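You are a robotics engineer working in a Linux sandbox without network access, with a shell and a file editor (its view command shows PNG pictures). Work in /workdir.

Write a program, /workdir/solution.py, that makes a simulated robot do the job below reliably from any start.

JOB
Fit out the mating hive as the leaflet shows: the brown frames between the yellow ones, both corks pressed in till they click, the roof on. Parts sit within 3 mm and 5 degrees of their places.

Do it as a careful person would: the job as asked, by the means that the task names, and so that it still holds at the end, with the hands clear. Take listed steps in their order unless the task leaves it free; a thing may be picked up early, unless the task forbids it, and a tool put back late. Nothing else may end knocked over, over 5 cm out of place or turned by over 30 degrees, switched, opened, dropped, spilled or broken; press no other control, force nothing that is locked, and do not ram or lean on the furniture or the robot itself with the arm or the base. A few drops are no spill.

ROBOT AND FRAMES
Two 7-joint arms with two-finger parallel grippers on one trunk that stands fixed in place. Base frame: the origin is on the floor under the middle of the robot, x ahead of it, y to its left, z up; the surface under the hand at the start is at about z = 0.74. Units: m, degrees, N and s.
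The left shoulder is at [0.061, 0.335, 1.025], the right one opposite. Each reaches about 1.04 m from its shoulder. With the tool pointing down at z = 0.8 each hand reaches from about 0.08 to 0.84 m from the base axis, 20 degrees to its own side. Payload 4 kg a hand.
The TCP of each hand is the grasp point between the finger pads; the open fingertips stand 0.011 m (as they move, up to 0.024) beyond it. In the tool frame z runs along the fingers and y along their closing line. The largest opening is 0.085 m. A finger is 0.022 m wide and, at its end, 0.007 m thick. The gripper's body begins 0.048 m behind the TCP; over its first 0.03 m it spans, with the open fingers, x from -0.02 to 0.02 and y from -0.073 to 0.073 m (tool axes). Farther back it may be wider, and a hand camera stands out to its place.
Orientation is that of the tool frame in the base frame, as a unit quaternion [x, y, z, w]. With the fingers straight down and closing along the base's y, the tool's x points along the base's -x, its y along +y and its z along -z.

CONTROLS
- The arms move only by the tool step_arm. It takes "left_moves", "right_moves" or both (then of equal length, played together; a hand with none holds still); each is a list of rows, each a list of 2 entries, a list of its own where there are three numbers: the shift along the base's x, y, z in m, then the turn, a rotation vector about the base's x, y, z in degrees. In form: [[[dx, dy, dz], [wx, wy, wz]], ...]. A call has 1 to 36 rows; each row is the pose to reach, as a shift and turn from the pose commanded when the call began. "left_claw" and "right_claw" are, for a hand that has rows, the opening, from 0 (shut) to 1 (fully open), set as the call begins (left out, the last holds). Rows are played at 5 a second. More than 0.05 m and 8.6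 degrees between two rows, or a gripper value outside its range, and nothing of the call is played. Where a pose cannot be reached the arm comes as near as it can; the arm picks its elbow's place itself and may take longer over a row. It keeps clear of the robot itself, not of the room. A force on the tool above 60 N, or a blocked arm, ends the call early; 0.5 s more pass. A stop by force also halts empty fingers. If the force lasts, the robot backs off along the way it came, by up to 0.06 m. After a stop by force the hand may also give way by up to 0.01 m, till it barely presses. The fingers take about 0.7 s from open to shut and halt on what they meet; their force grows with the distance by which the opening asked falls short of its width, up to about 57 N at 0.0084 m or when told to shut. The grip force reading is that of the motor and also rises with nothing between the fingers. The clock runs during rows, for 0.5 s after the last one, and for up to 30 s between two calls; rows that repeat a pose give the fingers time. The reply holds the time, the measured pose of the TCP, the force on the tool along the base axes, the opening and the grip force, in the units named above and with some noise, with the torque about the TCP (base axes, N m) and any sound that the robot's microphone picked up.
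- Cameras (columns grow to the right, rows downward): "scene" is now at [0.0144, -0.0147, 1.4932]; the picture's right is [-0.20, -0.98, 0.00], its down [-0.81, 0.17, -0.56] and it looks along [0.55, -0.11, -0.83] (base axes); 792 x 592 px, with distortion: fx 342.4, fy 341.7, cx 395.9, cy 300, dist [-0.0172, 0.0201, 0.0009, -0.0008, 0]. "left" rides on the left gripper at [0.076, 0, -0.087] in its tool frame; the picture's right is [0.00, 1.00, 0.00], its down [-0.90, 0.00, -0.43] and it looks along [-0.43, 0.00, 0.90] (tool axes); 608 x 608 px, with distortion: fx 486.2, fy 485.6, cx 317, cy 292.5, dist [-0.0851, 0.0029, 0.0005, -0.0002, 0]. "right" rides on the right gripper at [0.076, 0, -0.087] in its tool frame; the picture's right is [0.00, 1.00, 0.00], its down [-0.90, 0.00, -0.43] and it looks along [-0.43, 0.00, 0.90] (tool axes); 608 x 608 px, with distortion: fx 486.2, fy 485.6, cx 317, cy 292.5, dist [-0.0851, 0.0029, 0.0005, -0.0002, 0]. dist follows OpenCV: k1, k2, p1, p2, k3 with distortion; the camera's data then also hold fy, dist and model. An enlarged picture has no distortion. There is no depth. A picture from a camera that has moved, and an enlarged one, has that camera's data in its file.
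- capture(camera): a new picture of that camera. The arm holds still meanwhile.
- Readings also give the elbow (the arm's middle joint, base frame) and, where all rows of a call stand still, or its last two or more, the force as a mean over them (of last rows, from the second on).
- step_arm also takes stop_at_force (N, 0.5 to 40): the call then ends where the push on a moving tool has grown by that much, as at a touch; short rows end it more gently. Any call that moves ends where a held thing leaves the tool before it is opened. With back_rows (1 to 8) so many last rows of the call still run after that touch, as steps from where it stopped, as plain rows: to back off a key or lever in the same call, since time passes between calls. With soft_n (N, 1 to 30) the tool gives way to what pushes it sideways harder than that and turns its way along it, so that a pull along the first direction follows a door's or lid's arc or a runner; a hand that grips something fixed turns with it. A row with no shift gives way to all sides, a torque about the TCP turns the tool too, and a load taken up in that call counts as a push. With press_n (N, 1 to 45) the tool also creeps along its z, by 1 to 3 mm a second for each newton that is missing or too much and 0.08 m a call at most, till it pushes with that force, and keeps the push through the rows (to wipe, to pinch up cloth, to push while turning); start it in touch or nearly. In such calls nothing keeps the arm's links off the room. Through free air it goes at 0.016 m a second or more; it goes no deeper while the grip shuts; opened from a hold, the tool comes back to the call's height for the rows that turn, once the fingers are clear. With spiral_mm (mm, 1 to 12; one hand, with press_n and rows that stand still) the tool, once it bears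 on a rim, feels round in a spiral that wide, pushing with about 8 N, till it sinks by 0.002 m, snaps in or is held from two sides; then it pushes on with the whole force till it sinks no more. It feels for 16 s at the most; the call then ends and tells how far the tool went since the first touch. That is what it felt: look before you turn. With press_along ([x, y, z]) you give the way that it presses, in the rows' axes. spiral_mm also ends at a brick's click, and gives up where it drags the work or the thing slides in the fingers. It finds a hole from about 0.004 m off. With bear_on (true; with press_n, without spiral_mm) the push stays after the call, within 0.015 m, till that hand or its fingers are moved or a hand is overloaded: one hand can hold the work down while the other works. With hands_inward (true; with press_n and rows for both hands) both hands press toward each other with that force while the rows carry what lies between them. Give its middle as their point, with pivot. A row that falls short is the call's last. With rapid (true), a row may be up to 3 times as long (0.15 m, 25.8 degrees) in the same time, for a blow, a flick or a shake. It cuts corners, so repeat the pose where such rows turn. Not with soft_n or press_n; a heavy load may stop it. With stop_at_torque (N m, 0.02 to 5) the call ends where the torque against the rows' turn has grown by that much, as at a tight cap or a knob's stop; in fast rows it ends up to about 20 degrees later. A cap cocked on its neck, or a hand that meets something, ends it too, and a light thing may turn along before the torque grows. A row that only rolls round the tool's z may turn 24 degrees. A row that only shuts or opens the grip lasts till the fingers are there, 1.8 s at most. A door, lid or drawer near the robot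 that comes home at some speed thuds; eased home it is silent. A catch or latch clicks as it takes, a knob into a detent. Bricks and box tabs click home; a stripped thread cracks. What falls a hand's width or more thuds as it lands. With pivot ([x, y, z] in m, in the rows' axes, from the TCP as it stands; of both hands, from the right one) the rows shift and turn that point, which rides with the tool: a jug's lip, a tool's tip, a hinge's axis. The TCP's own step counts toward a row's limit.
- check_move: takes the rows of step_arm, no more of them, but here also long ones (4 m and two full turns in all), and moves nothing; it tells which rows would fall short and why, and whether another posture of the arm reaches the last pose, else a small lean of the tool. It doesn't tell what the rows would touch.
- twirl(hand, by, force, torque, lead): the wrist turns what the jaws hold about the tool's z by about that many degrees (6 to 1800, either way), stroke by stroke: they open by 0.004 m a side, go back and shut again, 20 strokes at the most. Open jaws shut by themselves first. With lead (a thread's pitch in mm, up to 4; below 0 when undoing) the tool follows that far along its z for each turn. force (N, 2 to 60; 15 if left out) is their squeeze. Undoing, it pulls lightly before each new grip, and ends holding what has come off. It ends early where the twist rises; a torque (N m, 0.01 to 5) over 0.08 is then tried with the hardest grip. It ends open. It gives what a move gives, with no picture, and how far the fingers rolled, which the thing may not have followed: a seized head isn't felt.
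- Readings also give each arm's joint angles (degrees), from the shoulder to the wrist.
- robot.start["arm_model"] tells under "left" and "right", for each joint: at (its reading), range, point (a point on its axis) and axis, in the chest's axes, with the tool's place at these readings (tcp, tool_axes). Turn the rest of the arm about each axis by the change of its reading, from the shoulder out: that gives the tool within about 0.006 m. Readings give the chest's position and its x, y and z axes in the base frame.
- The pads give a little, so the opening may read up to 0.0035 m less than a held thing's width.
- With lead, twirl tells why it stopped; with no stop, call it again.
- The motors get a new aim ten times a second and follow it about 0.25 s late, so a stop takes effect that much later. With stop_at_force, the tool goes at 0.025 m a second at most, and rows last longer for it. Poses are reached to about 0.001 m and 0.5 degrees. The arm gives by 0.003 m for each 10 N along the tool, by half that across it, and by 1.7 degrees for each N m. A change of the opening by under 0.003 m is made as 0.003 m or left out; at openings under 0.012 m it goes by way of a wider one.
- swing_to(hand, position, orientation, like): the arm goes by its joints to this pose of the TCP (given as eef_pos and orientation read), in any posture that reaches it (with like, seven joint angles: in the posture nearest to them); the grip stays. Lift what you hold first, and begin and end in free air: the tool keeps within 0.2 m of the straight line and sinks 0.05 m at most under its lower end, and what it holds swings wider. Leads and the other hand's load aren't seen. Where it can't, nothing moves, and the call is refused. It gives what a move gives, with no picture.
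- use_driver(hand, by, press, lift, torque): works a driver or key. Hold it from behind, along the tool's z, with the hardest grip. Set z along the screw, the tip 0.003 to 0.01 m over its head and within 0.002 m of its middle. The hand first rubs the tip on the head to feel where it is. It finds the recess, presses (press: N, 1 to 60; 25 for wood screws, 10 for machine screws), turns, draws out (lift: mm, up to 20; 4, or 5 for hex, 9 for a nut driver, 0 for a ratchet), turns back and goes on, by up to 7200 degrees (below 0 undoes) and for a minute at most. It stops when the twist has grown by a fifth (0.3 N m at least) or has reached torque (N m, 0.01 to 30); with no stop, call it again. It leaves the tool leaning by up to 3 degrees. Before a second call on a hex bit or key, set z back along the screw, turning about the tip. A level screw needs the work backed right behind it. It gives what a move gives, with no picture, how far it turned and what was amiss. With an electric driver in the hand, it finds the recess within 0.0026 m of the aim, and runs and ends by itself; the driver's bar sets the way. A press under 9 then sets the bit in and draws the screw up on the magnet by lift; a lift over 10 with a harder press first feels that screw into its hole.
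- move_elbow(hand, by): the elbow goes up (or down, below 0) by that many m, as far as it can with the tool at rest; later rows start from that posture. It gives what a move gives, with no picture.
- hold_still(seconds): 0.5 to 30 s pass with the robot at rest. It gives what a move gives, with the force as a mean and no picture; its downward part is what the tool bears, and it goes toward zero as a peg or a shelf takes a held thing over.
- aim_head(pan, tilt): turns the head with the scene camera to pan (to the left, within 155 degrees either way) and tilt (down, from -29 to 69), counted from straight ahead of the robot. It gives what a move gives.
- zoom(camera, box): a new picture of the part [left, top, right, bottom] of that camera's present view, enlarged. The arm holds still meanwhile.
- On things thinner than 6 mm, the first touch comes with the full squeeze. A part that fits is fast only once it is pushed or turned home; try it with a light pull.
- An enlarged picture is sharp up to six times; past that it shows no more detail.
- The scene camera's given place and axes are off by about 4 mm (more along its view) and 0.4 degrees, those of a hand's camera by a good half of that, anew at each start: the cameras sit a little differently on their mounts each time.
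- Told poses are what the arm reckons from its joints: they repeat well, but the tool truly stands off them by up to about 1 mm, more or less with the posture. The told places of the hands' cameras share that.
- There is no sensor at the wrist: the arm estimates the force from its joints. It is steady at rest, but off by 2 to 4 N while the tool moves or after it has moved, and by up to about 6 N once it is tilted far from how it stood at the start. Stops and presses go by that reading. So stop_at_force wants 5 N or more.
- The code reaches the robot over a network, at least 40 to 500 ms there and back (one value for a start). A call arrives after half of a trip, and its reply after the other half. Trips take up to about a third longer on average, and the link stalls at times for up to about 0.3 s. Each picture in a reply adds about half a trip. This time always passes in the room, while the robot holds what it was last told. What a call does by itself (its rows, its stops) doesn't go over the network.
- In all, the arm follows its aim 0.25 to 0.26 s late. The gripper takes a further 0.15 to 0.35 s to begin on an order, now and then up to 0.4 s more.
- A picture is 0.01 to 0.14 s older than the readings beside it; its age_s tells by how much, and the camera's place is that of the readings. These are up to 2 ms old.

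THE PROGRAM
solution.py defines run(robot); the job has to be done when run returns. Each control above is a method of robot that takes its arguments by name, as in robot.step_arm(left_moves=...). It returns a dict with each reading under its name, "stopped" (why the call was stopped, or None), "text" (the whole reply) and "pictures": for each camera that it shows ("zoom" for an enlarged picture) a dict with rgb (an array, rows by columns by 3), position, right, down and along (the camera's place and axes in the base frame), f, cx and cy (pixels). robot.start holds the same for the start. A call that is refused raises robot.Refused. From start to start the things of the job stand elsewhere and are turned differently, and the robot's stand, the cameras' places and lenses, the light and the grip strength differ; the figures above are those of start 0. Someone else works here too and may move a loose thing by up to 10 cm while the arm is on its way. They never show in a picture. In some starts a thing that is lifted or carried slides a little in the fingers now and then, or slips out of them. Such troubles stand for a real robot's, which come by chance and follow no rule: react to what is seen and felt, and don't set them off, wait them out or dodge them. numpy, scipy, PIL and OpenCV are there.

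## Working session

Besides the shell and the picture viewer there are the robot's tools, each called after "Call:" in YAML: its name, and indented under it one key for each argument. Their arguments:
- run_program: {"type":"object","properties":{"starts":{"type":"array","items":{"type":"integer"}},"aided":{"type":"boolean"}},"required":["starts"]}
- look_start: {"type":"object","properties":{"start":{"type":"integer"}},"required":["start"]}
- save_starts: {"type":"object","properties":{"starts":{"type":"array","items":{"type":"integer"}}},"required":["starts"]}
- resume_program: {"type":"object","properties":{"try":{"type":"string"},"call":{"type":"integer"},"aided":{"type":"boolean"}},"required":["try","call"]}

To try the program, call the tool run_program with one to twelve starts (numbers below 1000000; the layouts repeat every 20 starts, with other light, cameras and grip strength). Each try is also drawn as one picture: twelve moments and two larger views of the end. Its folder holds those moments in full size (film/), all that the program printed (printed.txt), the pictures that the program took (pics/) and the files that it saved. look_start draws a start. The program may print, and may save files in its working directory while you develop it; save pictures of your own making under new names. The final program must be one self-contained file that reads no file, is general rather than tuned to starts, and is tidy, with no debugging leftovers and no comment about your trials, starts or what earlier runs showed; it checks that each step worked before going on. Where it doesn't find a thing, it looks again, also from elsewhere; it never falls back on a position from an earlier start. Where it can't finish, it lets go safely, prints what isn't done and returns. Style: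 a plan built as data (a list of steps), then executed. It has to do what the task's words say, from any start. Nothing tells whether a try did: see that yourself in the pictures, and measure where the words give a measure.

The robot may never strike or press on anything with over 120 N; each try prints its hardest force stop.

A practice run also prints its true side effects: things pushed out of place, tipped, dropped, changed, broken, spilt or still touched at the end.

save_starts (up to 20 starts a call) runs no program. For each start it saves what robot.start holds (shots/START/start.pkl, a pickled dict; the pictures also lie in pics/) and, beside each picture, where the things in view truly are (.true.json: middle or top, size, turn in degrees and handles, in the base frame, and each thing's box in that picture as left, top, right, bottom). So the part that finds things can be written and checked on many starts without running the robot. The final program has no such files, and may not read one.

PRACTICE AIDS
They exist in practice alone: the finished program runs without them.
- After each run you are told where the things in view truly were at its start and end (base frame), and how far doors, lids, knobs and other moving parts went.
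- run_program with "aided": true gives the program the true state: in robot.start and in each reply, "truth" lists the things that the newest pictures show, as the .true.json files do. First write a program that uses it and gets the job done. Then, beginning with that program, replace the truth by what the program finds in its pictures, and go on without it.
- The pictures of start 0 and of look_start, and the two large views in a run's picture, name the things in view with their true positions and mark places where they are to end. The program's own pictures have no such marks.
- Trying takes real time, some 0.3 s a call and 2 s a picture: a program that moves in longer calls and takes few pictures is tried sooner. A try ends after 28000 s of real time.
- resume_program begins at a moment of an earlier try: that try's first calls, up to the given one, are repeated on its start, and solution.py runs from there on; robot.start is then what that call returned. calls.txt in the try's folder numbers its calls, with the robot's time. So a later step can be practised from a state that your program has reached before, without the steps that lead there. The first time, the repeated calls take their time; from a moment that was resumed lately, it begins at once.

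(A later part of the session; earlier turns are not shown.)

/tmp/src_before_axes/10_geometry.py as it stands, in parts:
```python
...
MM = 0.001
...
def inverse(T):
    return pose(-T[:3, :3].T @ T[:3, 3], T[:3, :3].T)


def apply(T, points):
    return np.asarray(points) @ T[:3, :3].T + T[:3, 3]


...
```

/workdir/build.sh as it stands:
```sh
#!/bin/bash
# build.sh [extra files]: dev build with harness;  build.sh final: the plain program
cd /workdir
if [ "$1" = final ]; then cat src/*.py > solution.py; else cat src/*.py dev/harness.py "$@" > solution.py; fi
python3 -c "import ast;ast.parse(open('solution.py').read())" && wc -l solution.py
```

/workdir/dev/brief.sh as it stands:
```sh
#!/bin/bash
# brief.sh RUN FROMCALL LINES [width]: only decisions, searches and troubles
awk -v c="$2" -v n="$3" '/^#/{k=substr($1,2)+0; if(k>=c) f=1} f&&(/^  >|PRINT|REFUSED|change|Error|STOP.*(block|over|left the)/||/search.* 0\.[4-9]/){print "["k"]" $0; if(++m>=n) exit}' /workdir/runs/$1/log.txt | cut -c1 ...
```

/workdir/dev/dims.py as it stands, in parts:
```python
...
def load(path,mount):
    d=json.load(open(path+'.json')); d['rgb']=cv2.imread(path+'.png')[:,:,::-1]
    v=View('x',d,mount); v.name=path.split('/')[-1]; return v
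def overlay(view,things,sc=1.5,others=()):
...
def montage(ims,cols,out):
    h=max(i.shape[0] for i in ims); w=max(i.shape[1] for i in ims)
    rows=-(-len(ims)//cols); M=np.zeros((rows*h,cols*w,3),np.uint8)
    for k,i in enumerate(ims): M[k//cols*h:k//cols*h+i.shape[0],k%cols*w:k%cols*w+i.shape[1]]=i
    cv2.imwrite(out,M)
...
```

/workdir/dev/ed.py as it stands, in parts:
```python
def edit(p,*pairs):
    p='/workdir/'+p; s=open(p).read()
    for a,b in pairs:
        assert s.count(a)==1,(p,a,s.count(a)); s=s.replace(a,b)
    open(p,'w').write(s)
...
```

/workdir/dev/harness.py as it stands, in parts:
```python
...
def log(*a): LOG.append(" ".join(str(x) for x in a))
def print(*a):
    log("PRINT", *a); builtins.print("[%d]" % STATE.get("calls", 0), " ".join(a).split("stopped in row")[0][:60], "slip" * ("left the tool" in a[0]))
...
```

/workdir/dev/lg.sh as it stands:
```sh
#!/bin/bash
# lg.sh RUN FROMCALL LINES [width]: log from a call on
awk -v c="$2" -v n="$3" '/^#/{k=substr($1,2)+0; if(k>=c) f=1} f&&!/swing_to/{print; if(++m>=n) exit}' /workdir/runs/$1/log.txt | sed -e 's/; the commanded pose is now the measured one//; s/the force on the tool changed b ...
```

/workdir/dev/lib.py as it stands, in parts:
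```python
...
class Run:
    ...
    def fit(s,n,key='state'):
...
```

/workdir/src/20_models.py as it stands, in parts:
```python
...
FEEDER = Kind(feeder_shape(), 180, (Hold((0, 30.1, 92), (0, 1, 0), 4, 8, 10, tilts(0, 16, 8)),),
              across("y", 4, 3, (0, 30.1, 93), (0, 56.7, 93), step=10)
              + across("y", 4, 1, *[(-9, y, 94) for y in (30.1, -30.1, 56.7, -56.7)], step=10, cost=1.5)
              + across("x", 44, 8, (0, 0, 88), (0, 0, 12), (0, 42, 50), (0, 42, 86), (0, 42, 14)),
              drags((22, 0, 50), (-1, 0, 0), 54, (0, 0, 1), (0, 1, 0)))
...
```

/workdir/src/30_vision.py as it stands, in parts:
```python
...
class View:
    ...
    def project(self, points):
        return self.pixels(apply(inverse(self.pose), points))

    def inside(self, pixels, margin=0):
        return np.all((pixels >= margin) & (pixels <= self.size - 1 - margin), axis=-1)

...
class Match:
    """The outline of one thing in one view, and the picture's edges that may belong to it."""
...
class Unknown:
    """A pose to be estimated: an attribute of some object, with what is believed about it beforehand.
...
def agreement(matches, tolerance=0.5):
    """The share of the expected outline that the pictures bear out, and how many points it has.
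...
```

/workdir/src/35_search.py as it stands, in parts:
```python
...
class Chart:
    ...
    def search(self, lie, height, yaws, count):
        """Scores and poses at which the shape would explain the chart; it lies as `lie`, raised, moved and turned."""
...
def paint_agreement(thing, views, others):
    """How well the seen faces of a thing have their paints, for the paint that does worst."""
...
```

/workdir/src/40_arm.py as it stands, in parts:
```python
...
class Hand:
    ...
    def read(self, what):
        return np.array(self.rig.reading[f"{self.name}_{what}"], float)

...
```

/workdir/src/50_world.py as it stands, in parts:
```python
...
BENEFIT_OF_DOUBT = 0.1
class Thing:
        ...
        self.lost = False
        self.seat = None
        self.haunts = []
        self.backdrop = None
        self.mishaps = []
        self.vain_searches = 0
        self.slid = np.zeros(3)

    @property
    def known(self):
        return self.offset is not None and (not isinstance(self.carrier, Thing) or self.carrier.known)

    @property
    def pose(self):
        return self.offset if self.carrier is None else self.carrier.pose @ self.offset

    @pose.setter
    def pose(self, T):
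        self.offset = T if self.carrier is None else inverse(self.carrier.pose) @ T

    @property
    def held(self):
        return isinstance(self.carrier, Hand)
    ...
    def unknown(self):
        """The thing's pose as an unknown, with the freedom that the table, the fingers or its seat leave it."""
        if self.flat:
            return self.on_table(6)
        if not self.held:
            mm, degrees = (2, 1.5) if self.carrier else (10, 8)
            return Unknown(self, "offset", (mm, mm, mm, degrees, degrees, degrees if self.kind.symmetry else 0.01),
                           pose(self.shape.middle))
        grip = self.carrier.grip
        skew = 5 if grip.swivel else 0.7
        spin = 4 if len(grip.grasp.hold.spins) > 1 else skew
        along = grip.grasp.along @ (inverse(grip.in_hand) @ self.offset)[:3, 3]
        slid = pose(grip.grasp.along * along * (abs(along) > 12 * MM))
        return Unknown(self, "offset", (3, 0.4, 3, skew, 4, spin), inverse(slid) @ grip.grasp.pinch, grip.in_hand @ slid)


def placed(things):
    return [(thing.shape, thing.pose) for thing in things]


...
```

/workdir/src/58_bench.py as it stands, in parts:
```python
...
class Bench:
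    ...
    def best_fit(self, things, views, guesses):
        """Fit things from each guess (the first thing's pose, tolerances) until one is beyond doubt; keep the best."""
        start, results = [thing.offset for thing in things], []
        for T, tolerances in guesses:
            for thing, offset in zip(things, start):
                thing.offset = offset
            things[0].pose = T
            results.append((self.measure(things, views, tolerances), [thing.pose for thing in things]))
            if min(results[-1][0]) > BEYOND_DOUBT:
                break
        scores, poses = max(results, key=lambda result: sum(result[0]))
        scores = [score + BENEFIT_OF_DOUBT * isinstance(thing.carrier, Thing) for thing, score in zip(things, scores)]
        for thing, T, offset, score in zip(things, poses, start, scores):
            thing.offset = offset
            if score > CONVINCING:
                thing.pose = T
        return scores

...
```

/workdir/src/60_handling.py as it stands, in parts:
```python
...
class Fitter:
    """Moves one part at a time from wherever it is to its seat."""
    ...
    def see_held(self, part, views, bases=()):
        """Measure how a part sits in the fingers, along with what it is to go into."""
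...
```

```bash
cd /workdir && dev/lg.sh 031_start327 44 60 230 | grep -v "^   fit.* 0\.[0-2]" | head -52
```

```text
#44 t109 R n24 d(47.4,842.8,-204.1)  at(327,294,916) err(-0.6,0.7,-1.0) 0.2deg F(4,-1,1) gap60.4 j(-93,-52,-134,62,-34,63,-4)
   fit27 tol1.5 entrance gate 0.81 mv0.8/0.2 e(1.1,0.8,0.9)/0.2
#47 t119 R n36 d(-0.3,-0.7,-123.0) force=8.0 at(327,292,792) err(-0.3,-0.4,-1.1) 0.3deg F(4,-0,2) gap60.4 j(-93,-60,-138,70,-40,49,1)
#48 t120 R n1 d(0.1,0.1,-1.3) force=8.0 at(327,292,792) err(-0.3,-0.3,-0.1) 0.3deg F(4,-0,2) gap60.4
   fit28 tol1.5 entrance gate 0.80 mv0.7/0.1 e(1.2,0.7,1.5)/0.1
#51 t125 R n16 d(5.1,4.7,-23.4) force=8.0 at(332,297,768) err(0.3,-0.1,-0.8) 0.3deg F(1,-1,3) gap60.4
#52 t127 R n1 d(0.0,0.0,0.0) claw=0.0 at(332,297,768) err(-0.1,-0.1,-0.1) 0.3deg F(2,-1,2) gap50.2
#53 t129 R n7 d(0.0,0.0,40.0)  at(333,296,808) err(0.5,-0.3,-0.2) 0.3deg F(2,1,-2) gap50.2
===== entrance gate cpu 35
  > hand_over
#54 t131 R n4 d(29.4,-63.5,63.2)  at(361,234,872) err(-1.1,0.9,0.8) 0.5deg F(2,-1,0) gap50.2
#55 t133 R n4 d(59.0,-127.1,6.2)  at(420,106,878) err(-0.5,-0.3,0.2) 0.4deg F(2,1,-1) gap50.2 j(-144,-33,-175,112,-81,32,116)
#56 t135 R n3 d(29.5,-63.4,3.1)  at(450,42,881) err(0.3,-0.6,0.1) 0.3deg F(2,-1,-2) gap50.2
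   fit29 tol1.5 entrance gate 0.69 mv0.3/0.1 e(2.1,-0.1,0.8)/-0.1 inhand(0.0,-0.0,-0.3,0.0,-0.1,0.1)
#60 t138 R n1 d(-0.1,0.3,-0.3)  at(450,43,881) err(-0.0,-0.1,-0.0) 0.2deg F(2,-1,-1) gap50.2
#61 t139 L n1 d(0.0,0.0,0.0) claw=0.31 at(280,550,1120) err(0.0,0.0,0.1) 0.0deg F(-2,1,1) gap26.2
#62 t141 L n4 d(42.5,-99.8,-43.0)  at(323,450,1077) err(0.3,-0.5,0.3) 0.3deg F(0,-0,1) gap26.2 j(-11,4,22,98,-8,89,-2)
#63 t143 L n4 d(56.6,-132.9,-57.4)  at(379,317,1019) err(-0.2,-0.1,-0.5) 0.2deg F(-0,2,1) gap26.2 j(-5,14,19,104,-26,83,-28)
#64 t144 L n4 d(56.7,-133.0,-57.3)  at(436,184,963) err(-0.3,0.4,0.5) 0.2deg F(1,1,2) gap26.2 j(1,24,14,111,-50,70,-42)
#65 t145 L n2 d(14.2,-33.3,-14.4)  at(450,151,948) err(0.3,0.0,-0.2) 0.3deg F(-0,2,2) gap26.2
#66 t147 L n3 d(-0.1,-36.1,-34.6)  at(449,115,913) err(-1.0,0.3,0.1) 0.1deg F(-1,2,3) gap26.2
   fit30 tol1.5 entrance gate 0.52 mv0.8/0.3 e(2.2,-0.3,0.7)/-0.1 inhand(-0.4,0.1,0.3,-0.1,-0.4,0.0)
   fit31 tol4 entrance gate 0.52 mv0.8/0.3 e(2.2,-0.3,0.7)/-0.1 inhand(-0.4,0.0,0.3,-0.1,-0.4,0.0)
   fit32 tol4 entrance gate 0.52 mv4.4/0.3 e(2.2,-0.3,0.7)/-0.1 inhand(-0.4,0.0,0.3,-0.1,-0.4,0.0)
   fit33 tol4 entrance gate 0.52 mv1.8/7.2 e(2.2,-0.3,0.7)/-0.1 inhand(-0.4,0.0,0.3,-0.1,-0.4,0.0)
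   fit34 tol4 entrance gate 0.52 mv0.8/6.8 e(2.2,-0.3,0.7)/-0.1 inhand(-0.4,0.0,0.3,-0.1,-0.4,0.0)
   fit35 tol4 entrance gate 0.52 mv5.5/0.3 e(2.2,-0.3,0.7)/-0.1 inhand(-0.4,0.0,0.3,-0.1,-0.4,0.0)
   fit36 tol4 entrance gate 0.52 mv4.6/0.3 e(2.2,-0.3,0.7)/-0.1 inhand(-0.4,0.0,0.3,-0.1,-0.4,0.0)
   fit37 tol4 entrance gate 0.52 mv4.4/14.2 e(2.2,-0.3,0.7)/-0.1 inhand(-0.4,0.0,0.3,-0.1,-0.4,0.0)
   fit38 tol4 entrance gate 0.52 mv4.9/13.8 e(2.2,-0.3,0.7)/-0.1 inhand(-0.4,0.0,0.3,-0.1,-0.4,0.0)
#71 t155 L n18 d(0.4,-21.4,-21.5) force=8.0 at(450,94,892) err(-0.1,0.3,-0.1) 0.2deg F(-1,3,3) gap26.2
#72 t156 L n1 d(0.0,0.0,0.0) claw=0.0 at(450,93,892) err(-0.6,0.0,0.1) 0.3deg F(-2,2,2) gap14.1
#73 t158 R n1 d(0.0,0.0,0.0) claw=0.71 at(450,43,881) err(0.2,-0.1,-0.0) 0.2deg F(2,-2,-0) gap59.7
#74 t159 R n4 d(-0.0,-40.9,38.2)  at(450,2,919) err(0.2,0.4,0.2) 0.2deg F(2,-1,-2) gap59.7
#75 t160 R n1 d(-0.0,-10.3,9.5)  at(450,-8,928) err(-0.4,0.1,-0.2) 0.2deg F(3,-1,-2) gap59.7
#76 t162 R n4 d(-34.0,-108.4,38.3)  at(416,-117,966) err(0.2,-0.7,-0.2) 0.3deg F(2,-1,-1) gap59.7 j(-143,-19,-132,122,-64,64,115)
#77 t163 R n4 d(-45.3,-144.4,51.1)  at(371,-262,1017) err(0.7,-0.8,-0.6) 0.2deg F(2,1,1) gap59.7 j(-130,3,-116,121,-29,58,66)
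#78 t165 R n4 d(-45.4,-144.3,51.2)  at(325,-405,1068) err(-0.6,0.3,-0.4) 0.3deg F(2,1,-0) gap59.7 j(-146,12,-123,110,-4,72,32)
#79 t167 R n4 d(-45.2,-144.6,51.2)  at(279,-550,1120) err(-0.6,-0.2,0.5) 0.3deg F(4,0,-1) gap59.7 j(-156,-4,-103,92,-3,87,32)
#80 t168 R n1 d(0.1,0.0,-0.1)  at(280,-550,1120) err(-0.3,0.2,0.3) 0.3deg F(4,-0,-1) gap59.7
===== entrance gate cpu 36
  > put entrance gate left cost 0.2 (0, -18, 53) tilt 10 strain 0.0 crowd 0.2 drop 0 swivel 0
#82 t175 L n4 d(-0.8,-5.8,90.0)  at(449,87,982) err(0.2,-0.5,0.5) 0.4deg F(-1,2,1) gap14.1
#83 t176 L n4 d(-3.3,-23.1,-0.1)  at(446,65,981) err(0.3,0.4,-0.4) 0.2deg F(-1,-1,1) gap14.1
#84 t178 L n4 d(-3.3,-23.2,0.1)  at(443,41,982) err(0.0,-0.1,0.2) 0.4deg F(-1,-1,1) gap14.1
#85 t179 L n4 d(-3.3,-23.1,-0.0)  at(440,18,982) err(0.7,-0.1,0.6) 0.3deg F(-2,1,2) gap14.1
#86 t181 L n4 d(-3.4,-23.1,-0.1)  at(436,-5,981) err(0.2,-0.1,-0.3) 0.3deg F(1,0,1) gap14.1
#87 t182 L n4 d(-3.3,-23.1,0.1)  at(434,-28,981) err(0.7,0.6,-0.3) 0.1deg F(-2,1,1) gap0.0 STOP row 4 (left hand): the held thing left the tool {'heard': 'thud'}
PRINT entrance gate: the left hand did not get where it should (row 4 (left hand): the held thing left the tool)
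===== entrance gate cpu 36
#88 t187 L n19 d(-153.5,577.6,138.6)  at(280,550,1120) err(-0.3,0.3,-0.5) 0.1deg F(-2,-0,1) gap0.0 j(0,-2,44,94,2,87,24) {'heard': 'thud, thud'}
   change 42 marks (176,522,740)
```

```bash
cd /workdir && dev/brief.sh 031_start324 270 44 170; echo; dev/brief.sh 031_start328 130 22 170
```

```text
[272]#272 t558 L n11 d(0.0,-0.0,129.7)  at(636,329,928) err(0.1,0.4,-77.1) 0.3deg F(1,-0,-0) gap0.0 j(-4,42,-8,67,6,71,12) STOP stopped in row 7 (left hand): the held thi
[272]PRINT second brown frame: the left hand was stopped on its way up (stopped in row 7 (left hand): the held thing left the tool; the commanded pose is now the measured
[274]   change 0 marks
[279]   search125 at second brown frame 0.73 (635,329,811) yaw -105 up(-0.01,-0.00,1.00) e(-0.8,0.5,0.1)/0.3 0.1s
[279]   search125 at second brown frame 0.63 (635,329,811) yaw -105 up(-0.01,-0.00,1.00) e(-0.8,0.5,0.1)/0.3 0.1s
[282]   search126 at second brown frame 0.80 (635,330,811) yaw -105 up(-0.01,0.00,1.00) e(-0.7,0.5,0.1)/0.3 0.1s
[282]   search126 on_table second brown frame 0.41 (631,327,790) yaw -105 up(0.00,0.00,-1.00) e(-5.2,-2.1,-20.5)/0.3 2.3s
[282]   search126 at second brown frame 0.70 (635,329,811) yaw -105 up(-0.01,-0.00,1.00) e(-0.7,0.5,0.1)/0.3 0.2s
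[282]  > take second brown frame left cost 0.8 (0, 0, 97) tilt 0 strain 0.0 crowd 0.0 drop 0 swivel 0
[298]  > put second brown frame left cost 0.8 (0, 0, 97) tilt 0 strain 0.4 crowd 0.4 drop 0 swivel 0
[299]#299 t612 L n23 d(-103.8,-307.3,-10.3)  at(620,284,1026) err(88.6,261.7,31.2) 142.5deg F(2,-2,0) gap0.0 j(2,37,-5,58,2,85,33) STOP stopped in row 5 (left hand): the 
[299]PRINT second brown frame: the left hand did not get where it should (stopped in row 5 (left hand): the held thing left the tool; the commanded pose is now the measur
[301]   change 102 marks (717,336,773)
[306]   search131 anyhow second brown frame 0.73 (637,301,820) yaw 75 up(0.02,-0.06,1.00) e(0.2,1.0,-0.2)/0.1 22.5s
[309]   search132 at second brown frame 0.72 (637,301,820) yaw 75 up(0.02,-0.06,1.00) e(0.0,1.1,-0.3)/0.1 0.2s
[309]  > slide frame holder left cost 1.0 (-65, -66, 112) tilt 0 strain 0.4 crowd 0.0 drop 0 swivel 0
[329]  > take second brown frame left cost 1.0 (0, 0, 97) tilt 14 strain 0.0 crowd 0.0 drop 0 swivel 0
[338]PRINT second brown frame: the second brown frame is not where it was
[342]   change 2504 marks (586,236,794) (650,401,805) (535,155,741)
[347]   search145 anyhow second brown frame 0.52 (613,277,820) yaw 76 up(0.00,-0.06,1.00) e(-0.8,0.1,-0.1)/-0.2 26.6s
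[347]   search145 anyhow second brown frame 0.55 (614,279,820) yaw 76 up(0.04,-0.06,1.00) e(-0.4,2.0,-0.1)/-0.1 24.3s
[350]   search146 at second brown frame 0.52 (613,277,820) yaw 76 up(0.01,-0.06,1.00) e(-0.7,0.1,0.1)/-0.2 0.2s
[350]   search146 anyhow second brown frame 0.52 (613,277,820) yaw 76 up(0.01,-0.06,1.00) e(-0.7,0.1,0.1)/-0.2 25.2s
[350]  > take second brown frame left cost 2.5 (0, 0, 99) tilt 3 strain 0.2 crowd 1.2 drop 0 swivel 0
[366]  > put second brown frame left cost 1.1 (0, 0, 99) tilt 0 strain 0.8 crowd 0.3 drop 0 swivel 0
[377]  > take first yellow frame left cost 3.2 (0, 0, 99) tilt 0 strain 0.2 crowd 0.0 drop 0 swivel 0
[394]  > put first yellow frame left cost 3.0 (0, 0, 99) tilt 0 strain 0.2 crowd 2.7 drop 6 swivel 0
[405]  > take second yellow frame left cost 2.3 (0, 0, 99) tilt 0 strain 0.2 crowd 0.0 drop 0 swivel 0
[422]  > put second yellow frame left cost 2.1 (0, 0, 99) tilt 0 strain 0.3 crowd 1.8 drop 4 swivel 0
[423]#423 t936 L n8 d(-59.7,-220.7,-10.1)  at(531,-14,999) err(-0.0,-0.6,0.3) 0.4deg F(1,-1,-0) gap0.0 j(40,40,7,57,-4,83,-32) STOP stopped in row 8 (left hand): the held
[423]PRINT second yellow frame: the left hand did not get where it should (stopped in row 8 (left hand): the held thing left the tool; the commanded pose is now the measu
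[425]   change 462 marks (583,-9,795) (571,197,771)
[430]   search180 at second yellow frame 0.80 (532,-13,812) yaw -91 up(0.01,-0.01,1.00) e(-0.5,-0.3,0.8)/-0.4 0.2s
[430]   search180 on_table second yellow frame 0.67 (540,5,791) yaw -92 up(0.00,-0.00,-1.00) e(8.0,18.3,-19.9)/-0.5 2.2s
[430]   search180 at second yellow frame 0.70 (532,-13,812) yaw -91 up(0.01,-0.01,1.00) e(-0.5,-0.4,0.8)/-0.4 0.1s
[433]   search181 at second yellow frame 0.57 (532,-13,812) yaw -91 up(0.00,-0.00,1.00) e(-0.3,-0.2,0.8)/-0.5 0.3s
[433]   search181 at second yellow frame 0.47 (532,-13,812) yaw -91 up(0.00,-0.00,1.00) e(-0.3,-0.0,0.8)/-0.5 0.3s
[433]   search181 anyhow second yellow frame 0.60 (531,-18,812) yaw 89 up(-0.10,0.01,1.00) e(-0.9,-5.0,1.2)/-0.5 29.2s
[436]PRINT second yellow frame: no hand can bring it to its place
[441]   change 458 marks (582,-9,794) (567,198,772)
[445]   search185 at second yellow frame 0.76 (532,-12,812) yaw -91 up(-0.01,-0.01,1.00) e(-0.4,0.7,0.7)/-0.5 0.2s
[445]   search185 on_table second yellow frame 0.68 (540,5,791) yaw 88 up(-0.00,-0.00,-1.00) e(8.0,18.3,-19.9)/-0.5 2.0s
[445]   search185 at second yellow frame 0.66 (532,-12,812) yaw -91 up(-0.01,-0.01,1.00) e(-0.4,0.7,0.8)/-0.5 0.1s
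[448]   search186 at second yellow frame 0.57 (532,-13,812) yaw -91 up(-0.01,-0.00,1.00) e(0.0,0.3,1.0)/-0.5 0.3s

[137]#137 t285 L n7 d(0.0,0.0,40.0)  at(532,356,888) err(-0.3,0.2,0.5) 0.1deg F(-0,-2,-0) gap0.0 STOP stopped in row 7 (left hand): the held thing left the tool; the comm
[137]PRINT feeder: the left hand was stopped on its way up (stopped in row 7 (left hand): the held thing left the tool; the commanded pose is now the measured one)
[140]   change 783 marks (542,433,740)
[145]   search70 on_table feeder 0.45 (543,430,761) yaw -169 up(1.00,0.00,0.00) e(-0.6,0.1,-0.6)/-75.9 2.4s
[145]   search70 on_table feeder 0.45 (543,430,761) yaw -168 up(1.00,0.00,0.00) e(-0.6,0.1,-0.6)/-75.5 2.3s
[145]   search70 at feeder 0.46 (543,430,761) yaw -118 up(1.00,0.00,0.01) e(-0.6,0.3,-1.0)/-25.0 0.1s
[145]   search70 anyhow feeder 0.46 (543,430,761) yaw 61 up(-1.00,-0.00,0.01) e(-0.6,0.3,-1.0)/-25.8 31.8s
[145]   search70 anyhow feeder 0.46 (543,430,761) yaw -118 up(1.00,0.00,0.01) e(-0.6,0.3,-1.0)/-25.3 29.4s
[148]   search71 on_table feeder 0.50 (544,430,761) yaw -136 up(1.00,0.00,0.00) e(-0.5,0.4,-0.7)/-43.0 3.1s
[148]   search71 at feeder 0.50 (544,430,761) yaw -118 up(1.00,0.00,0.01) e(-0.5,0.4,-0.9)/-25.1 0.2s
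[148]   search71 anyhow feeder 0.50 (544,430,761) yaw 60 up(-1.00,-0.00,0.01) e(-0.5,0.4,-0.9)/-26.5 25.9s
[148]  > take feeder left cost 4.4 (-9, -56.7, 94) tilt 40 strain 1.4 crowd 0.0 drop 0 swivel 0
[156]   search74 on_table feeder 0.52 (544,430,762) yaw -126 up(1.00,0.00,0.00) e(-0.5,0.4,-0.1)/-33.4 0.4s
[160]   search77 on_table feeder 0.32 (547,426,762) yaw -6 up(1.00,-0.00,0.00) e(2.6,-4.1,-0.0)/86.7 0.5s
[160]PRINT feeder: the feeder is not where it was
[165]   change 791 marks (542,432,740)
[170]   search80 on_table feeder 0.46 (544,430,761) yaw -162 up(1.00,0.00,0.00) e(-0.5,0.1,-0.6)/-69.4 2.4s
[170]   search80 on_table feeder 0.46 (544,430,761) yaw -162 up(1.00,0.00,0.00) e(-0.5,0.1,-0.6)/-69.3 2.3s
[170]   search80 at feeder 0.46 (544,430,761) yaw -105 up(1.00,0.00,0.01) e(-0.4,0.3,-1.1)/-12.3 0.1s
[170]   search80 anyhow feeder 0.46 (544,430,761) yaw -108 up(1.00,0.00,0.01) e(-0.4,0.3,-1.1)/-14.7 27.4s
[170]   search80 anyhow feeder 0.46 (544,430,761) yaw -106 up(1.00,0.00,0.01) e(-0.4,0.3,-1.1)/-12.7 23.6s
[173]   search81 on_table feeder 0.50 (543,430,761) yaw -131 up(1.00,0.00,0.00) e(-0.5,0.3,-0.7)/-38.0 3.0s
```

```bash
cd /workdir && export OMP_NUM_THREADS=1 OPENBLAS_NUM_THREADS=1 && dev/lg.sh 031_start328 152 12 150; cat > /tmp/a.py <<'EOF'
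import pickle, numpy as np, collections
D=pickle.load(open('/tmp/axes0.pkl','rb'))+pickle.load(open('/tmp/axes1.pkl','rb'))
kinds=collections.defaultdict(list)
for d in D:
    if 0<=d['err']<3.5: kinds[(d['name'].replace('first ','').replace('second ',''),'held' if d['held'] else 'in' if d['carried'] else 'table')].append(d)
for k,v in sorted(kinds.items()):
    best={}
    for d in v: best[d['run'],d['call']]=max(best.get((d['run'],d['call']),(0,)),(d['score'],d['run'][-3:],d['n']))
    low=sorted(best.values())[:4]
    if low[0][0]<0.5: print('%-14s %-5s n%4d'%(*k,len(best)),'median %.2f'%np.median([x[0] for x in best.values()]),low)
EOF
python3 /tmp/a.py | cut -c1-170
```

```text
#155 t372 L n1 d(0.0,0.0,0.0) claw=0.19 at(280,550,1120) err(0.0,-0.1,0.0) 0.1deg F(-0,0,0) gap15.8
#156 t375 L n12 d(210.2,-42.7,-205.3)  at(490,507,914) err(-0.5,-0.7,-0.5) 0.1deg F(-2,-1,0) gap15.8 j(-25,49,31,75,-44,99,-25)
   fit72 tol1.5 feeder 0.51 mv0.5/0.1 e(-0.4,0.4,-0.2)/-29.5
   fit73 tol4 feeder 0.52 mv0.5/0.1 e(-0.4,0.4,-0.2)/-29.0
   search74 on_table feeder 0.52 (544,430,762) yaw -126 up(1.00,0.00,0.00) e(-0.5,0.4,-0.1)/-33.4 0.4s
#159 t384 L n36 d(0.1,0.1,-123.6) force=8.0 at(490,507,791) err(-0.3,-0.5,-0.4) 0.2deg F(-2,0,1) gap15.8 j(-26,60,29,78,-48,88,-18)
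#160 t385 L n1 d(0.1,0.1,-1.4) force=8.0 at(490,507,790) err(-0.2,-0.5,0.3) 0.2deg F(-1,-0,2) gap15.8
   fit75 tol1.5 feeder 0.32 mv0.9/0.2 e(0.0,-0.3,0.1)/-2.9
   fit76 tol4 feeder 0.29 mv5.6/0.6 e(2.9,-4.1,-0.1)/68.8
   search77 on_table feeder 0.32 (547,426,762) yaw -6 up(1.00,-0.00,0.00) e(2.6,-4.1,-0.0)/86.7 0.5s
PRINT feeder: the feeder is not where it was
#163 t389 L n9 d(0.0,-0.0,125.6)  at(490,508,915) err(-0.1,-0.0,0.2) 0.1deg F(-2,-0,-1) gap15.8 j(-25,49,31,74,-44,99,-26)
entrance gate  held  n  90 median 0.59 [(0.41, '317', 39), (0.43, '306', 30), (0.45, '310', 39), (0.46, '310', 72)]
entrance gate  in    n  22 median 0.45 [(0.38, '310', 73), (0.4, '311', 53), (0.41, '306', 54), (0.42, '301', 45)]
feeder         held  n  29 median 0.52 [(0.41, '314', 113), (0.41, '315', 88), (0.42, '306', 84), (0.45, '314', 95)]
feeder         in    n  93 median 0.46 [(0.36, '315', 104), (0.38, '302', 82), (0.38, '304', 94), (0.39, '302', 86)]
feeder         table n  53 median 0.51 [(0.37, '314', 78), (0.37, '314', 105), (0.38, '306', 72), (0.41, '314', 75)]
float          in    n  22 median 0.37 [(0.3, '306', 110), (0.31, '303', 92), (0.32, '301', 80), (0.32, '317', 99)]
frame holder   table n 227 median 0.58 [(0.44, '309', 62), (0.44, '310', 79), (0.46, '315', 474), (0.48, '303', 206)]
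hive           table n 925 median 0.71 [(0.34, '304', 241), (0.46, '311', 172), (0.49, '311', 168), (0.55, '303', 204)]
roof           table n  52 median 0.65 [(0.36, '304', 136), (0.52, '301', 153), (0.53, '304', 208), (0.54, '304', 172)]
yellow frame   held  n  86 median 0.61 [(0.39, '313', 158), (0.5, '312', 121), (0.52, '300', 112), (0.52, '307', 150)]
yellow frame   in    n 126 median 0.70 [(0.45, '300', 114), (0.53, '308', 117), (0.54, '300', 128), (0.54, '307', 152)]
```

```bash
cd /workdir && export OMP_NUM_THREADS=1 OPENBLAS_NUM_THREADS=1 && cat > /tmp/b.py <<'EOF'
exec(open('/workdir/dev/lib.py').read())
ims=[]
for run,n in (('031_start328',75),('030_start314',78),('030_start314',105),('029_start306',72),('029_start306',110),('030_start315',88),('030_start313',158),('030_start317',39)):
    R=Run(run); b,things,V=R.fit(n); t=things[-1]; rest=[o for o in b.things if o is not t]
    ms=[Match(t,v,placed(rest),1*MM) for v in V]; ms=[m for m in ms if m.count]
    print(run,n,t.name,[(m.count,round(agreement([m],1.0)[0],2)) for m in ms],'paint %.2f'%paint_agreement(t,V,rest))
    v=V[0]; px=v.project(apply(t.pose,t.shape.corners)); lo=np.clip(px.min(0)-25,0,v.size-40); hi=np.clip(px.max(0)+25,40,v.size); sc=min(4,400/(hi-lo).max())
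    im=overlay(v,[t],sc,rest); lo,hi=(lo*sc).astype(int),(hi*sc).astype(int); ims.append(im[lo[1]:hi[1],lo[0]:hi[0]].copy())
montage(ims,4,'/tmp/show.png')
EOF
python3 /tmp/b.py 2>&1 | sed 's/np.float64//g' | cut -c1-200 | tail; grep -n "def feeder_shape" -A14 src/20_models.py
```

```text
031_start328 75 feeder [(276, (0.37))] paint 0.71
030_start314 78 feeder [(411, (0.5))] paint 0.54
030_start314 105 feeder [(403, (0.49))] paint 0.56
029_start306 72 feeder [(404, (0.53))] paint 0.52
029_start306 110 float [(46, (0.33)), (33, (0.42))] paint 0.69
030_start315 88 feeder [(340, (0.5)), (260, (0.46))] paint 0.73
030_start313 158 first yellow frame [(168, (0.51)), (92, (0.41))] paint 0.65
030_start317 39 entrance gate [(133, (0.58)), (104, (0.43))] paint 0.62
82:def feeder_shape():
83-    solids = [box((-19.4, 19.4), (-55.5, 55.5), (0, 3), "green")]
84-    for k in BOTH:
85-        solids += [prism("z", (0, 100), [(k * 19.4, -58), (k * 19.4, 58), (k * 22, 55), (k * 22, -55)], "green", 0.5),
86-                   box((-19.4, 19.4), (k * 55.5, k * 58), (0, 100), "green", 0.5),
87-                   box((-19.4, 19.4), (k * 28.2, k * 32.1), (3, 100), "green", 0.3)]
88-    return Shape(solids)
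89-
90-
91-def float_shape():
92-    return Shape([box((-17, 17), (-26, 26), (0, 11), "wood", 1.0), barrel([(3, 11), (3, 87)], "any", sides=16),
93-                  barrel([(7, 87), (7, 102)], "red", rounded=1.0, sides=16)])
94-
95-
96-def board_shape():
```

View /tmp/show.png

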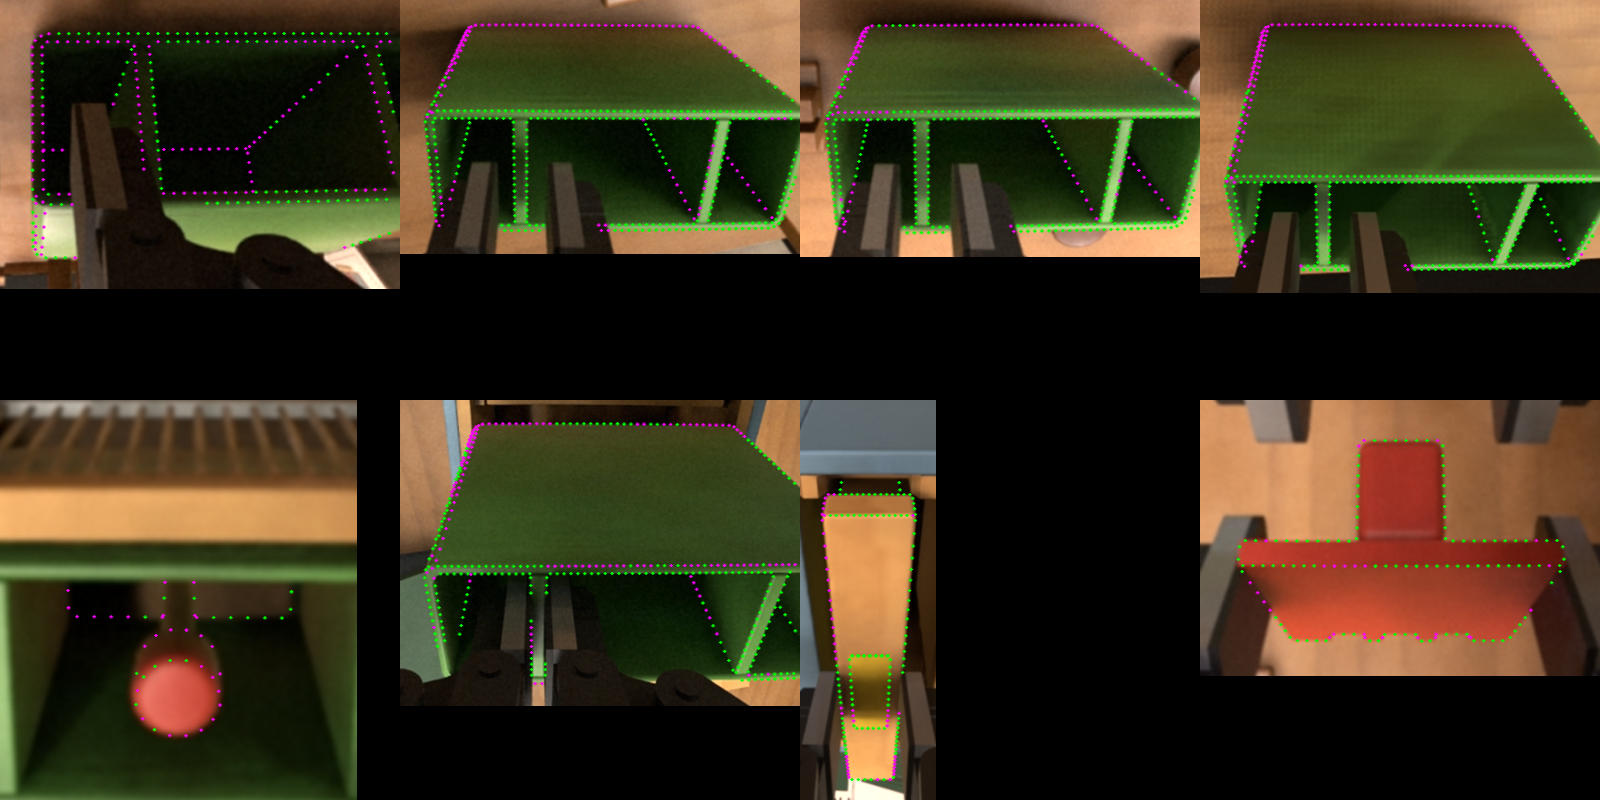

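```bash
cd /workdir && cat > /tmp/a.py <<'EOF'
import re,glob,collections,numpy as np
good=collections.defaultdict(dict); bad=collections.defaultdict(dict)
for f in sorted(glob.glob('runs/02[0259]*/log.txt')+glob.glob('runs/03*/log.txt')):
    call=0; ctx=''; run=f.split('/')[1]; done=set()
    for l in open(f):
        if l.startswith('#'): call=int(l[1:].split()[0])
        if l.startswith('  >'): ctx=l.split()[1]
        m=re.match(r'   fit(\d+) tol(\S+) (.*)',l)
        if not m or call<43 or '|' in m[3]: continue
        q=re.match(r'(.*?) (\d\.\d\d) mv\S+ e\(([^)]*)\)',m[3])
        if not q: continue
        err=np.linalg.norm([float(x) for x in q[3].split(',')]); k=(q[1].replace('first ','').replace('second ',''),'inhand' in l)
        d=good if err<4 else bad if err>8 else None
        if d is not None: d[k][run,call]=max(d[k].get((run,call),0),float(q[2]))
for k in sorted(good):
    g=np.sort(list(good[k].values())); b=np.sort(list(bad[k].values()))[::-1]
    print('%-14s %d n%4d'%(*k,len(g)),'low',g[:9],' wrong n',len(b),b[:6])
EOF
python3 /tmp/a.py | cut -c1-150
```

```text
brown frame    0 n  30 low [0.68 0.69 0.71 0.72 0.73 0.74 0.74 0.78 0.79]  wrong n 6 [0.75 0.73 0.73 0.72 0.68 0.26]
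brown frame    1 n 222 low [0.41 0.62 0.63 0.66 0.69 0.69 0.69 0.69 0.69]  wrong n 17 [0.2  0.19 0.19 0.17 0.17 0.17]
cork           0 n 331 low [0.47 0.48 0.5  0.5  0.51 0.52 0.52 0.52 0.52]  wrong n 3 [0.04 0.04 0.02]
cork           1 n 222 low [0.47 0.48 0.5  0.52 0.53 0.53 0.53 0.53 0.54]  wrong n 0 []
crown board    0 n 131 low [0.62 0.71 0.73 0.75 0.75 0.76 0.77 0.77 0.77]  wrong n 4 [0.09 0.05 0.03 0.02]
crown board    1 n 115 low [0.61 0.62 0.66 0.69 0.69 0.7  0.71 0.71 0.73]  wrong n 0 []
entrance gate  0 n 138 low [0.38 0.47 0.48 0.51 0.55 0.55 0.57 0.6  0.6 ]  wrong n 3 [0.09 0.06 0.05]
entrance gate  1 n 219 low [0.39 0.41 0.42 0.42 0.43 0.43 0.44 0.44 0.45]  wrong n 7 [0.45 0.41 0.37 0.33 0.31 0.12]
feeder         0 n 194 low [0.31 0.32 0.32 0.33 0.35 0.37 0.37 0.37 0.38]  wrong n 0 []
feeder         1 n  70 low [0.4  0.41 0.41 0.42 0.42 0.45 0.46 0.46 0.46]  wrong n 7 [0.31 0.3  0.26 0.25 0.24 0.23]
float          0 n 199 low [0.51 0.52 0.52 0.52 0.52 0.53 0.53 0.53 0.53]  wrong n 0 []
float          1 n 126 low [0.49 0.52 0.54 0.54 0.55 0.55 0.55 0.56 0.56]  wrong n 3 [0.22 0.14 0.05]
frame holder   0 n 150 low [0.43 0.46 0.48 0.48 0.5  0.51 0.52 0.52 0.52]  wrong n 3 [0.73 0.57 0.51]
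gate rest      0 n 115 low [0.1  0.36 0.37 0.43 0.47 0.48 0.48 0.49 0.49]  wrong n 0 []
hive           0 n1003 low [0.17 0.34 0.38 0.41 0.41 0.41 0.42 0.43 0.43]  wrong n 12 [0.58 0.58 0.57 0.57 0.56 0.56]
queen grid     0 n  47 low [0.57 0.67 0.67 0.68 0.68 0.68 0.69 0.69 0.69]  wrong n 1 [0.1]
queen grid     1 n 110 low [0.53 0.55 0.59 0.6  0.61 0.62 0.62 0.62 0.62]  wrong n 2 [0.36 0.3 ]
roof           0 n 163 low [0.36 0.39 0.4  0.43 0.48 0.52 0.52 0.52 0.53]  wrong n 2 [0.42 0.35]
roof           1 n 114 low [0.42 0.44 0.53 0.57 0.59 0.59 0.59 0.6  0.6 ]  wrong n 26 [0.41 0.4  0.4  0.4  0.4  0.4 ]
yellow frame   0 n  20 low [0.5  0.53 0.59 0.61 0.63 0.65 0.65 0.66 0.67]  wrong n 1 [0.24]
yellow frame   1 n 206 low [0.39 0.39 0.47 0.47 0.5  0.5  0.5  0.51 0.52]  wrong n 4 [0.07 0.06 0.04 0.04]
```

```bash
cd /workdir && for f in runs/02[0259]*/log.txt runs/03*/log.txt; do awk -v f=$f '/^#/{k=substr($1,2)+0} /^   fit.*(entrance gate|queen grid) 0\.[3-9].*inhand/ && !/\|/{ match($0,/ e\([^)]*\)/); s=substr($0,RSTART+3,RLENGTH-4); split(s,a,","); if (a[1]^2+a[2]^2+a[3]^2>64) print substr(f,6,12),k,$0 }' $f; done | cut -c1-150 | awk '{if(!s[$1 $2]++) print}' | head -20
```

```text
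022_start107 165    fit72 tol4 queen grid 0.36 mv10.1/5.0 e(-3.1,6.2,-7.2)/21.7 inhand(-0.1,0.2,-1.4,0.8,9.1,-1.0)
022_start107 172    fit81 tol4 queen grid 0.30 mv5.7/3.8 e(0.4,7.9,-6.8)/14.0 inhand(-2.9,0.2,1.3,0.1,2.7,-0.9)
031_start322 77    fit42 tol4 entrance gate 0.31 mv7.9/13.9 e(13.9,-1.8,-0.2)/-0.2 inhand(-13.2,0.0,2.3,0.1,0.1,-0.1)
031_start324 77    fit50 tol4 entrance gate 0.33 mv9.9/13.5 e(14.8,-0.6,2.1)/-0.5 inhand(-14.1,0.0,0.9,-0.1,-0.3,0.0)
031_start325 103    fit52 tol4 entrance gate 0.37 mv9.7/13.6 e(14.6,-2.3,2.2)/-0.4 inhand(-14.0,0.0,0.8,0.0,-0.3,-0.0)
031_start326 77    fit50 tol4 entrance gate 0.41 mv10.0/13.4 e(14.9,-1.4,2.5)/0.1 inhand(-14.5,-0.1,1.3,0.0,-0.2,0.0)
031_start329 73    fit47 tol4 entrance gate 0.45 mv3.4/18.8 e(7.7,0.4,-5.9)/0.0 inhand(-6.7,-0.1,6.7,0.2,4.8,-0.1)
```

```bash
cd /workdir && export OMP_NUM_THREADS=1 OPENBLAS_NUM_THREADS=1 && cat > /tmp/e.py <<'EOF'
exec(open('dev/ed.py').read())
edit('src/50_world.py',('''        along = grip.grasp.along @ (inverse(grip.in_hand) @ self.offset)[:3, 3]
        slid = pose(grip.grasp.along * along * (abs(along) > 12 * MM))
        return Unknown(self, "offset", (3, 0.4, 3, skew, 4, spin), inverse(slid) @ grip.grasp.pinch, grip.in_hand @ slid)''',
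'''        pinch, along = grip.grasp.pinch, grip.grasp.along
        by = along @ (inverse(grip.in_hand) @ self.offset @ pinch - pinch)[:3, 3]
        slid = pose(along * by * (abs(by) > 12 * MM))
        return Unknown(self, "offset", (3, 0.4, 3, skew, 4, spin), inverse(slid) @ pinch, grip.in_hand @ slid)'''),
('''    @property
    def like_headings(self):''','''    @property
    def benefit(self):
        """What is added to the evidence for a thing that sits in the shade of another, or is dark inside."""
        return BENEFIT_OF_DOUBT * (isinstance(self.carrier, Thing) or 0.5 * (self.kind is FEEDER and self.flat))

    @property
    def like_headings(self):'''))
edit('src/58_bench.py',('''score + BENEFIT_OF_DOUBT * isinstance(thing.carrier, Thing) for''','''score + thing.benefit for'''))
EOF
python3 /tmp/e.py; dev/lg.sh 031_start329 73 12 150 | grep fit | head -10; cat > /tmp/b.py <<'EOF'
exec(open('/workdir/dev/lib.py').read())
for run,n in (('031_start326',43),('031_start329',39),('030_start315',190)):
    R=Run(run)
    while R.fits[n]['views']==R.fits[n-1]['views'] if False else [v[0] for v in R.fits[n]['views']]==[v[0] for v in R.fits[n-1]['views']]: n-=1
    b,things,V=R.fit(n,'before'); t=things[0]; f=Fitter(R.rig,b); f.require_hold=lambda h:None
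    inner=b.measure; p0=t.middle; out=[]
    def m(*a):
        s=inner(*a); out.append('%.2f/%.0f'%(s[0],np.linalg.norm(t.middle-p0)/MM)); return s
    b.measure=m; f.see_held(t,V); print(run,n,t.name,' '.join(out))
EOF
python3 /tmp/b.py 2>&1 | cut -c1-330 | tail
```

```text
   fit39 tol1.5 entrance gate 0.53 mv1.0/0.6 e(0.8,0.1,0.0)/0.3 inhand(0.9,-0.2,-0.1,-0.2,0.4,-0.3)
   fit40 tol4 entrance gate 0.54 mv1.0/0.6 e(0.8,0.1,-0.0)/0.4 inhand(0.8,-0.2,-0.1,-0.2,0.4,-0.4)
   fit41 tol4 entrance gate 0.54 mv5.2/0.6 e(0.8,0.1,-0.0)/0.4 inhand(0.8,-0.2,-0.1,-0.2,0.4,-0.4)
   fit42 tol4 entrance gate 0.54 mv1.9/6.6 e(0.8,0.1,-0.0)/0.4 inhand(0.8,-0.2,-0.1,-0.2,0.4,-0.4)
   fit43 tol4 entrance gate 0.54 mv3.8/7.5 e(0.9,0.1,-0.0)/0.4 inhand(0.8,-0.2,-0.1,-0.2,0.4,-0.4)
   fit44 tol4 entrance gate 0.54 mv4.0/0.6 e(0.9,0.1,-0.0)/0.4 inhand(0.8,-0.2,-0.1,-0.2,0.4,-0.4)
   fit45 tol4 entrance gate 0.53 mv6.0/0.6 e(0.8,0.1,-0.0)/0.4 inhand(0.8,-0.2,-0.1,-0.2,0.4,-0.4)
   fit46 tol4 entrance gate 0.52 mv7.3/14.4 e(-0.6,0.0,1.0)/0.2 inhand(2.4,-0.1,-1.3,-0.1,-0.4,-0.2)
   fit47 tol4 entrance gate 0.45 mv3.4/18.8 e(7.7,0.4,-5.9)/0.0 inhand(-6.7,-0.1,6.7,0.2,4.8,-0.1)
   fit48 tol1.5 hive 0.70 mv1.2/0.1 e(-0.3,-0.4,0.1)/0.2
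031_start326 42 entrance gate 0.54/1 0.53/0 0.53/0 0.54/1 0.53/0 0.54/1 0.52/0 0.54/1 0.53/0
031_start329 39 entrance gate 0.53/1 0.54/1 0.54/1 0.54/1 0.54/1 0.54/1 0.53/1 0.54/1 0.54/1
030_start315 190 roof 0.09/2 0.09/2 0.10/2 0.08/1 0.10/2 0.09/2 0.10/2 0.06/3 0.08/4 0.07/14 0.12/16 0.06/26 0.09/27 0.04/35 0.07/34 0.03/45 0.06/45 0.02/56 0.65/61
```

```bash
cd /workdir && cat > /tmp/a.py <<'EOF'
import re,glob,numpy as np
for f in sorted(glob.glob('runs/0[0-9]*/log.txt')):
    L=open(f).read().split('\n'); pos=None; ctx=''
    if not f.split('/')[1][:3] in ('006','007','020','022','025','029','030','031'): continue
    for i,l in enumerate(L):
        m=re.search(r' at\(([^)]*)\).*gap0\.0',l)
        if m: pos=np.array([float(x) for x in m[1].split(',')])
        if l.startswith('PRINT') and ('left the tool' in l or 'slipped' in l) and pos is not None:
            name=l[6:].split(':')[0]; best=(0,None,'')
            for k in L[i+1:]:
                if k.startswith(('  >','PRINT')): break
                q=re.match(r'   search\d+ \S+ %s (\S+) \(([^)]*)\).*up(\S+)'%name,k)
                if q and float(q[1])>best[0]: best=(float(q[1]),np.array([float(x) for x in q[2].split(',')]),q[3])
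            print(f.split('/')[1].replace('_start','/'),'%-12s'%name[-12:],pos.astype(int),'->',None if best[1] is None else '%s d%.0f'%(best[1].astype(int),np.linalg.norm((best[1]-pos)[:2])))
EOF
python3 /tmp/a.py | cut -c1-100 | sort -k2,3 | head -70
```

```text
020/113  brown frame [521 301 978] -> [522 300 811] d1
029/305  brown frame [585 451 965] -> [585 453 812] d2
029/307  brown frame [450  84 952] -> None
030/307  brown frame [ 531  -90 1025] -> [653  -2 804] d150
030/315  brown frame [564 245 992] -> [565 245 812] d1
031/324  brown frame [ 610  269 1026] -> [608 255 873] d14
031/324  brown frame [ 620  284 1026] -> [637 301 820] d24
031/324  brown frame [636 329 928] -> [635 330 811] d1
020/116 feeder       [ 424  144 1009] -> [401 146 775] d23
020/117 feeder       [ 391  123 1008] -> [376  86 775] d40
030/307 feeder       [466 192 887] -> [464 220 791] d28
020/114 feeder       [475 210 888] -> [481 241 790] d32
030/319 feeder       [477 431 888] -> [473 447 790] d16
031/328 feeder       [532 356 888] -> [544 430 761] d75
022/107 float        [ 524 -221  966] -> [ 524 -220  807] d1
031/327 ntrance gate [434 -28 981] -> [133 537 768] d640
031/330 ntrance gate [482 -39 841] -> [494 -38 783] d12
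031/330 ntrance gate [510 120 983] -> [544 139 746] d39
022/102 queen grid   [ 691  229 1107] -> [743 176 743] d74
030/316 queen grid   [ 568 -176  940] -> [ 575 -176  807] d7
031/322 queen grid   [674 264 910] -> [680 264 808] d6
020/117 roof         [ 328 -444  875] -> [ 328 -440  780] d4
020/119 roof         [ 529 -226  874] -> [ 528 -231  780] d5
031/322 roof         [ 473 -291  874] -> [ 474 -301  780] d10
020/113 yellow frame [506 151 950] -> [505 151 812] d1
020/119 yellow frame [673 350 926] -> [677 352 812] d4
031/324 yellow frame [531 -14 999] -> [532 -13 812] d1
```

```bash
cd /workdir && ./build.sh final && python3 - <<'EOF'
import ast,re,collections
src=open('solution.py').read(); tree=ast.parse(src)
words=collections.Counter(re.findall(r'[A-Za-z_]\w*',src))
names=set()
for n in ast.walk(tree):
    if isinstance(n,(ast.FunctionDef,ast.ClassDef)): names.add(n.name)
    if isinstance(n,ast.Name) and isinstance(n.ctx,ast.Store): names.add(n.id)
    if isinstance(n,ast.Attribute) and isinstance(n.ctx,ast.Store): names.add(n.attr)
    if isinstance(n,ast.arg): names.add(n.arg)
    if isinstance(n,ast.alias): names.add((n.asname or n.name).split('.')[0])
print('used once:',[n for n in names if words[n]==1])
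for f in ast.walk(tree):
    if isinstance(f,ast.FunctionDef):
        st={n.id for n in ast.walk(f) if isinstance(n,ast.Name) and isinstance(n.ctx,ast.Store)}|{a.arg for a in f.args.args}
        ld={n.id for n in ast.walk(f) if isinstance(n,ast.Name) and isinstance(n.ctx,ast.Load)}
        u=st-ld-{'_','self'}
        if u: print(f.name,u)
print([ (i+1,len(l)) for i,l in enumerate(src.split('\n')) if len(l)>130])
print([l for l in src.split('\n') if re.search(r'open\(|truth|pickle|sleep|trial[s ]|\bstart \d|debug|TODO',l)])
print([l.strip() for l in src.split('\n') if l.strip().startswith('#') and '---' not in l])
EOF
cp solution.py dev/final_032.py
```

```text
2589 solution.py
used once: ['__lt__', 'run']
[]
['        trial = poses(12, roll)', '        trial = Thing("", self.kind)']
['# Poses (4 x 4 matrices; lengths in m, angles in degrees)', '# Solids and shapes', '# The things (sizes in mm; origin at the middle of the underside, z up as the thing is fitted)', "# Each paint's tint when dull and when vivid, and how far a picture may stray from that.", '# Pictures and the edges that a model should show in them', '# Searching the table for a shape', '# The arms', '# Where things are', '# Choosing hands, grasps and ways', '# Keeping track of the table', '# Taking, passing on and fitting parts', '# The plan']
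```

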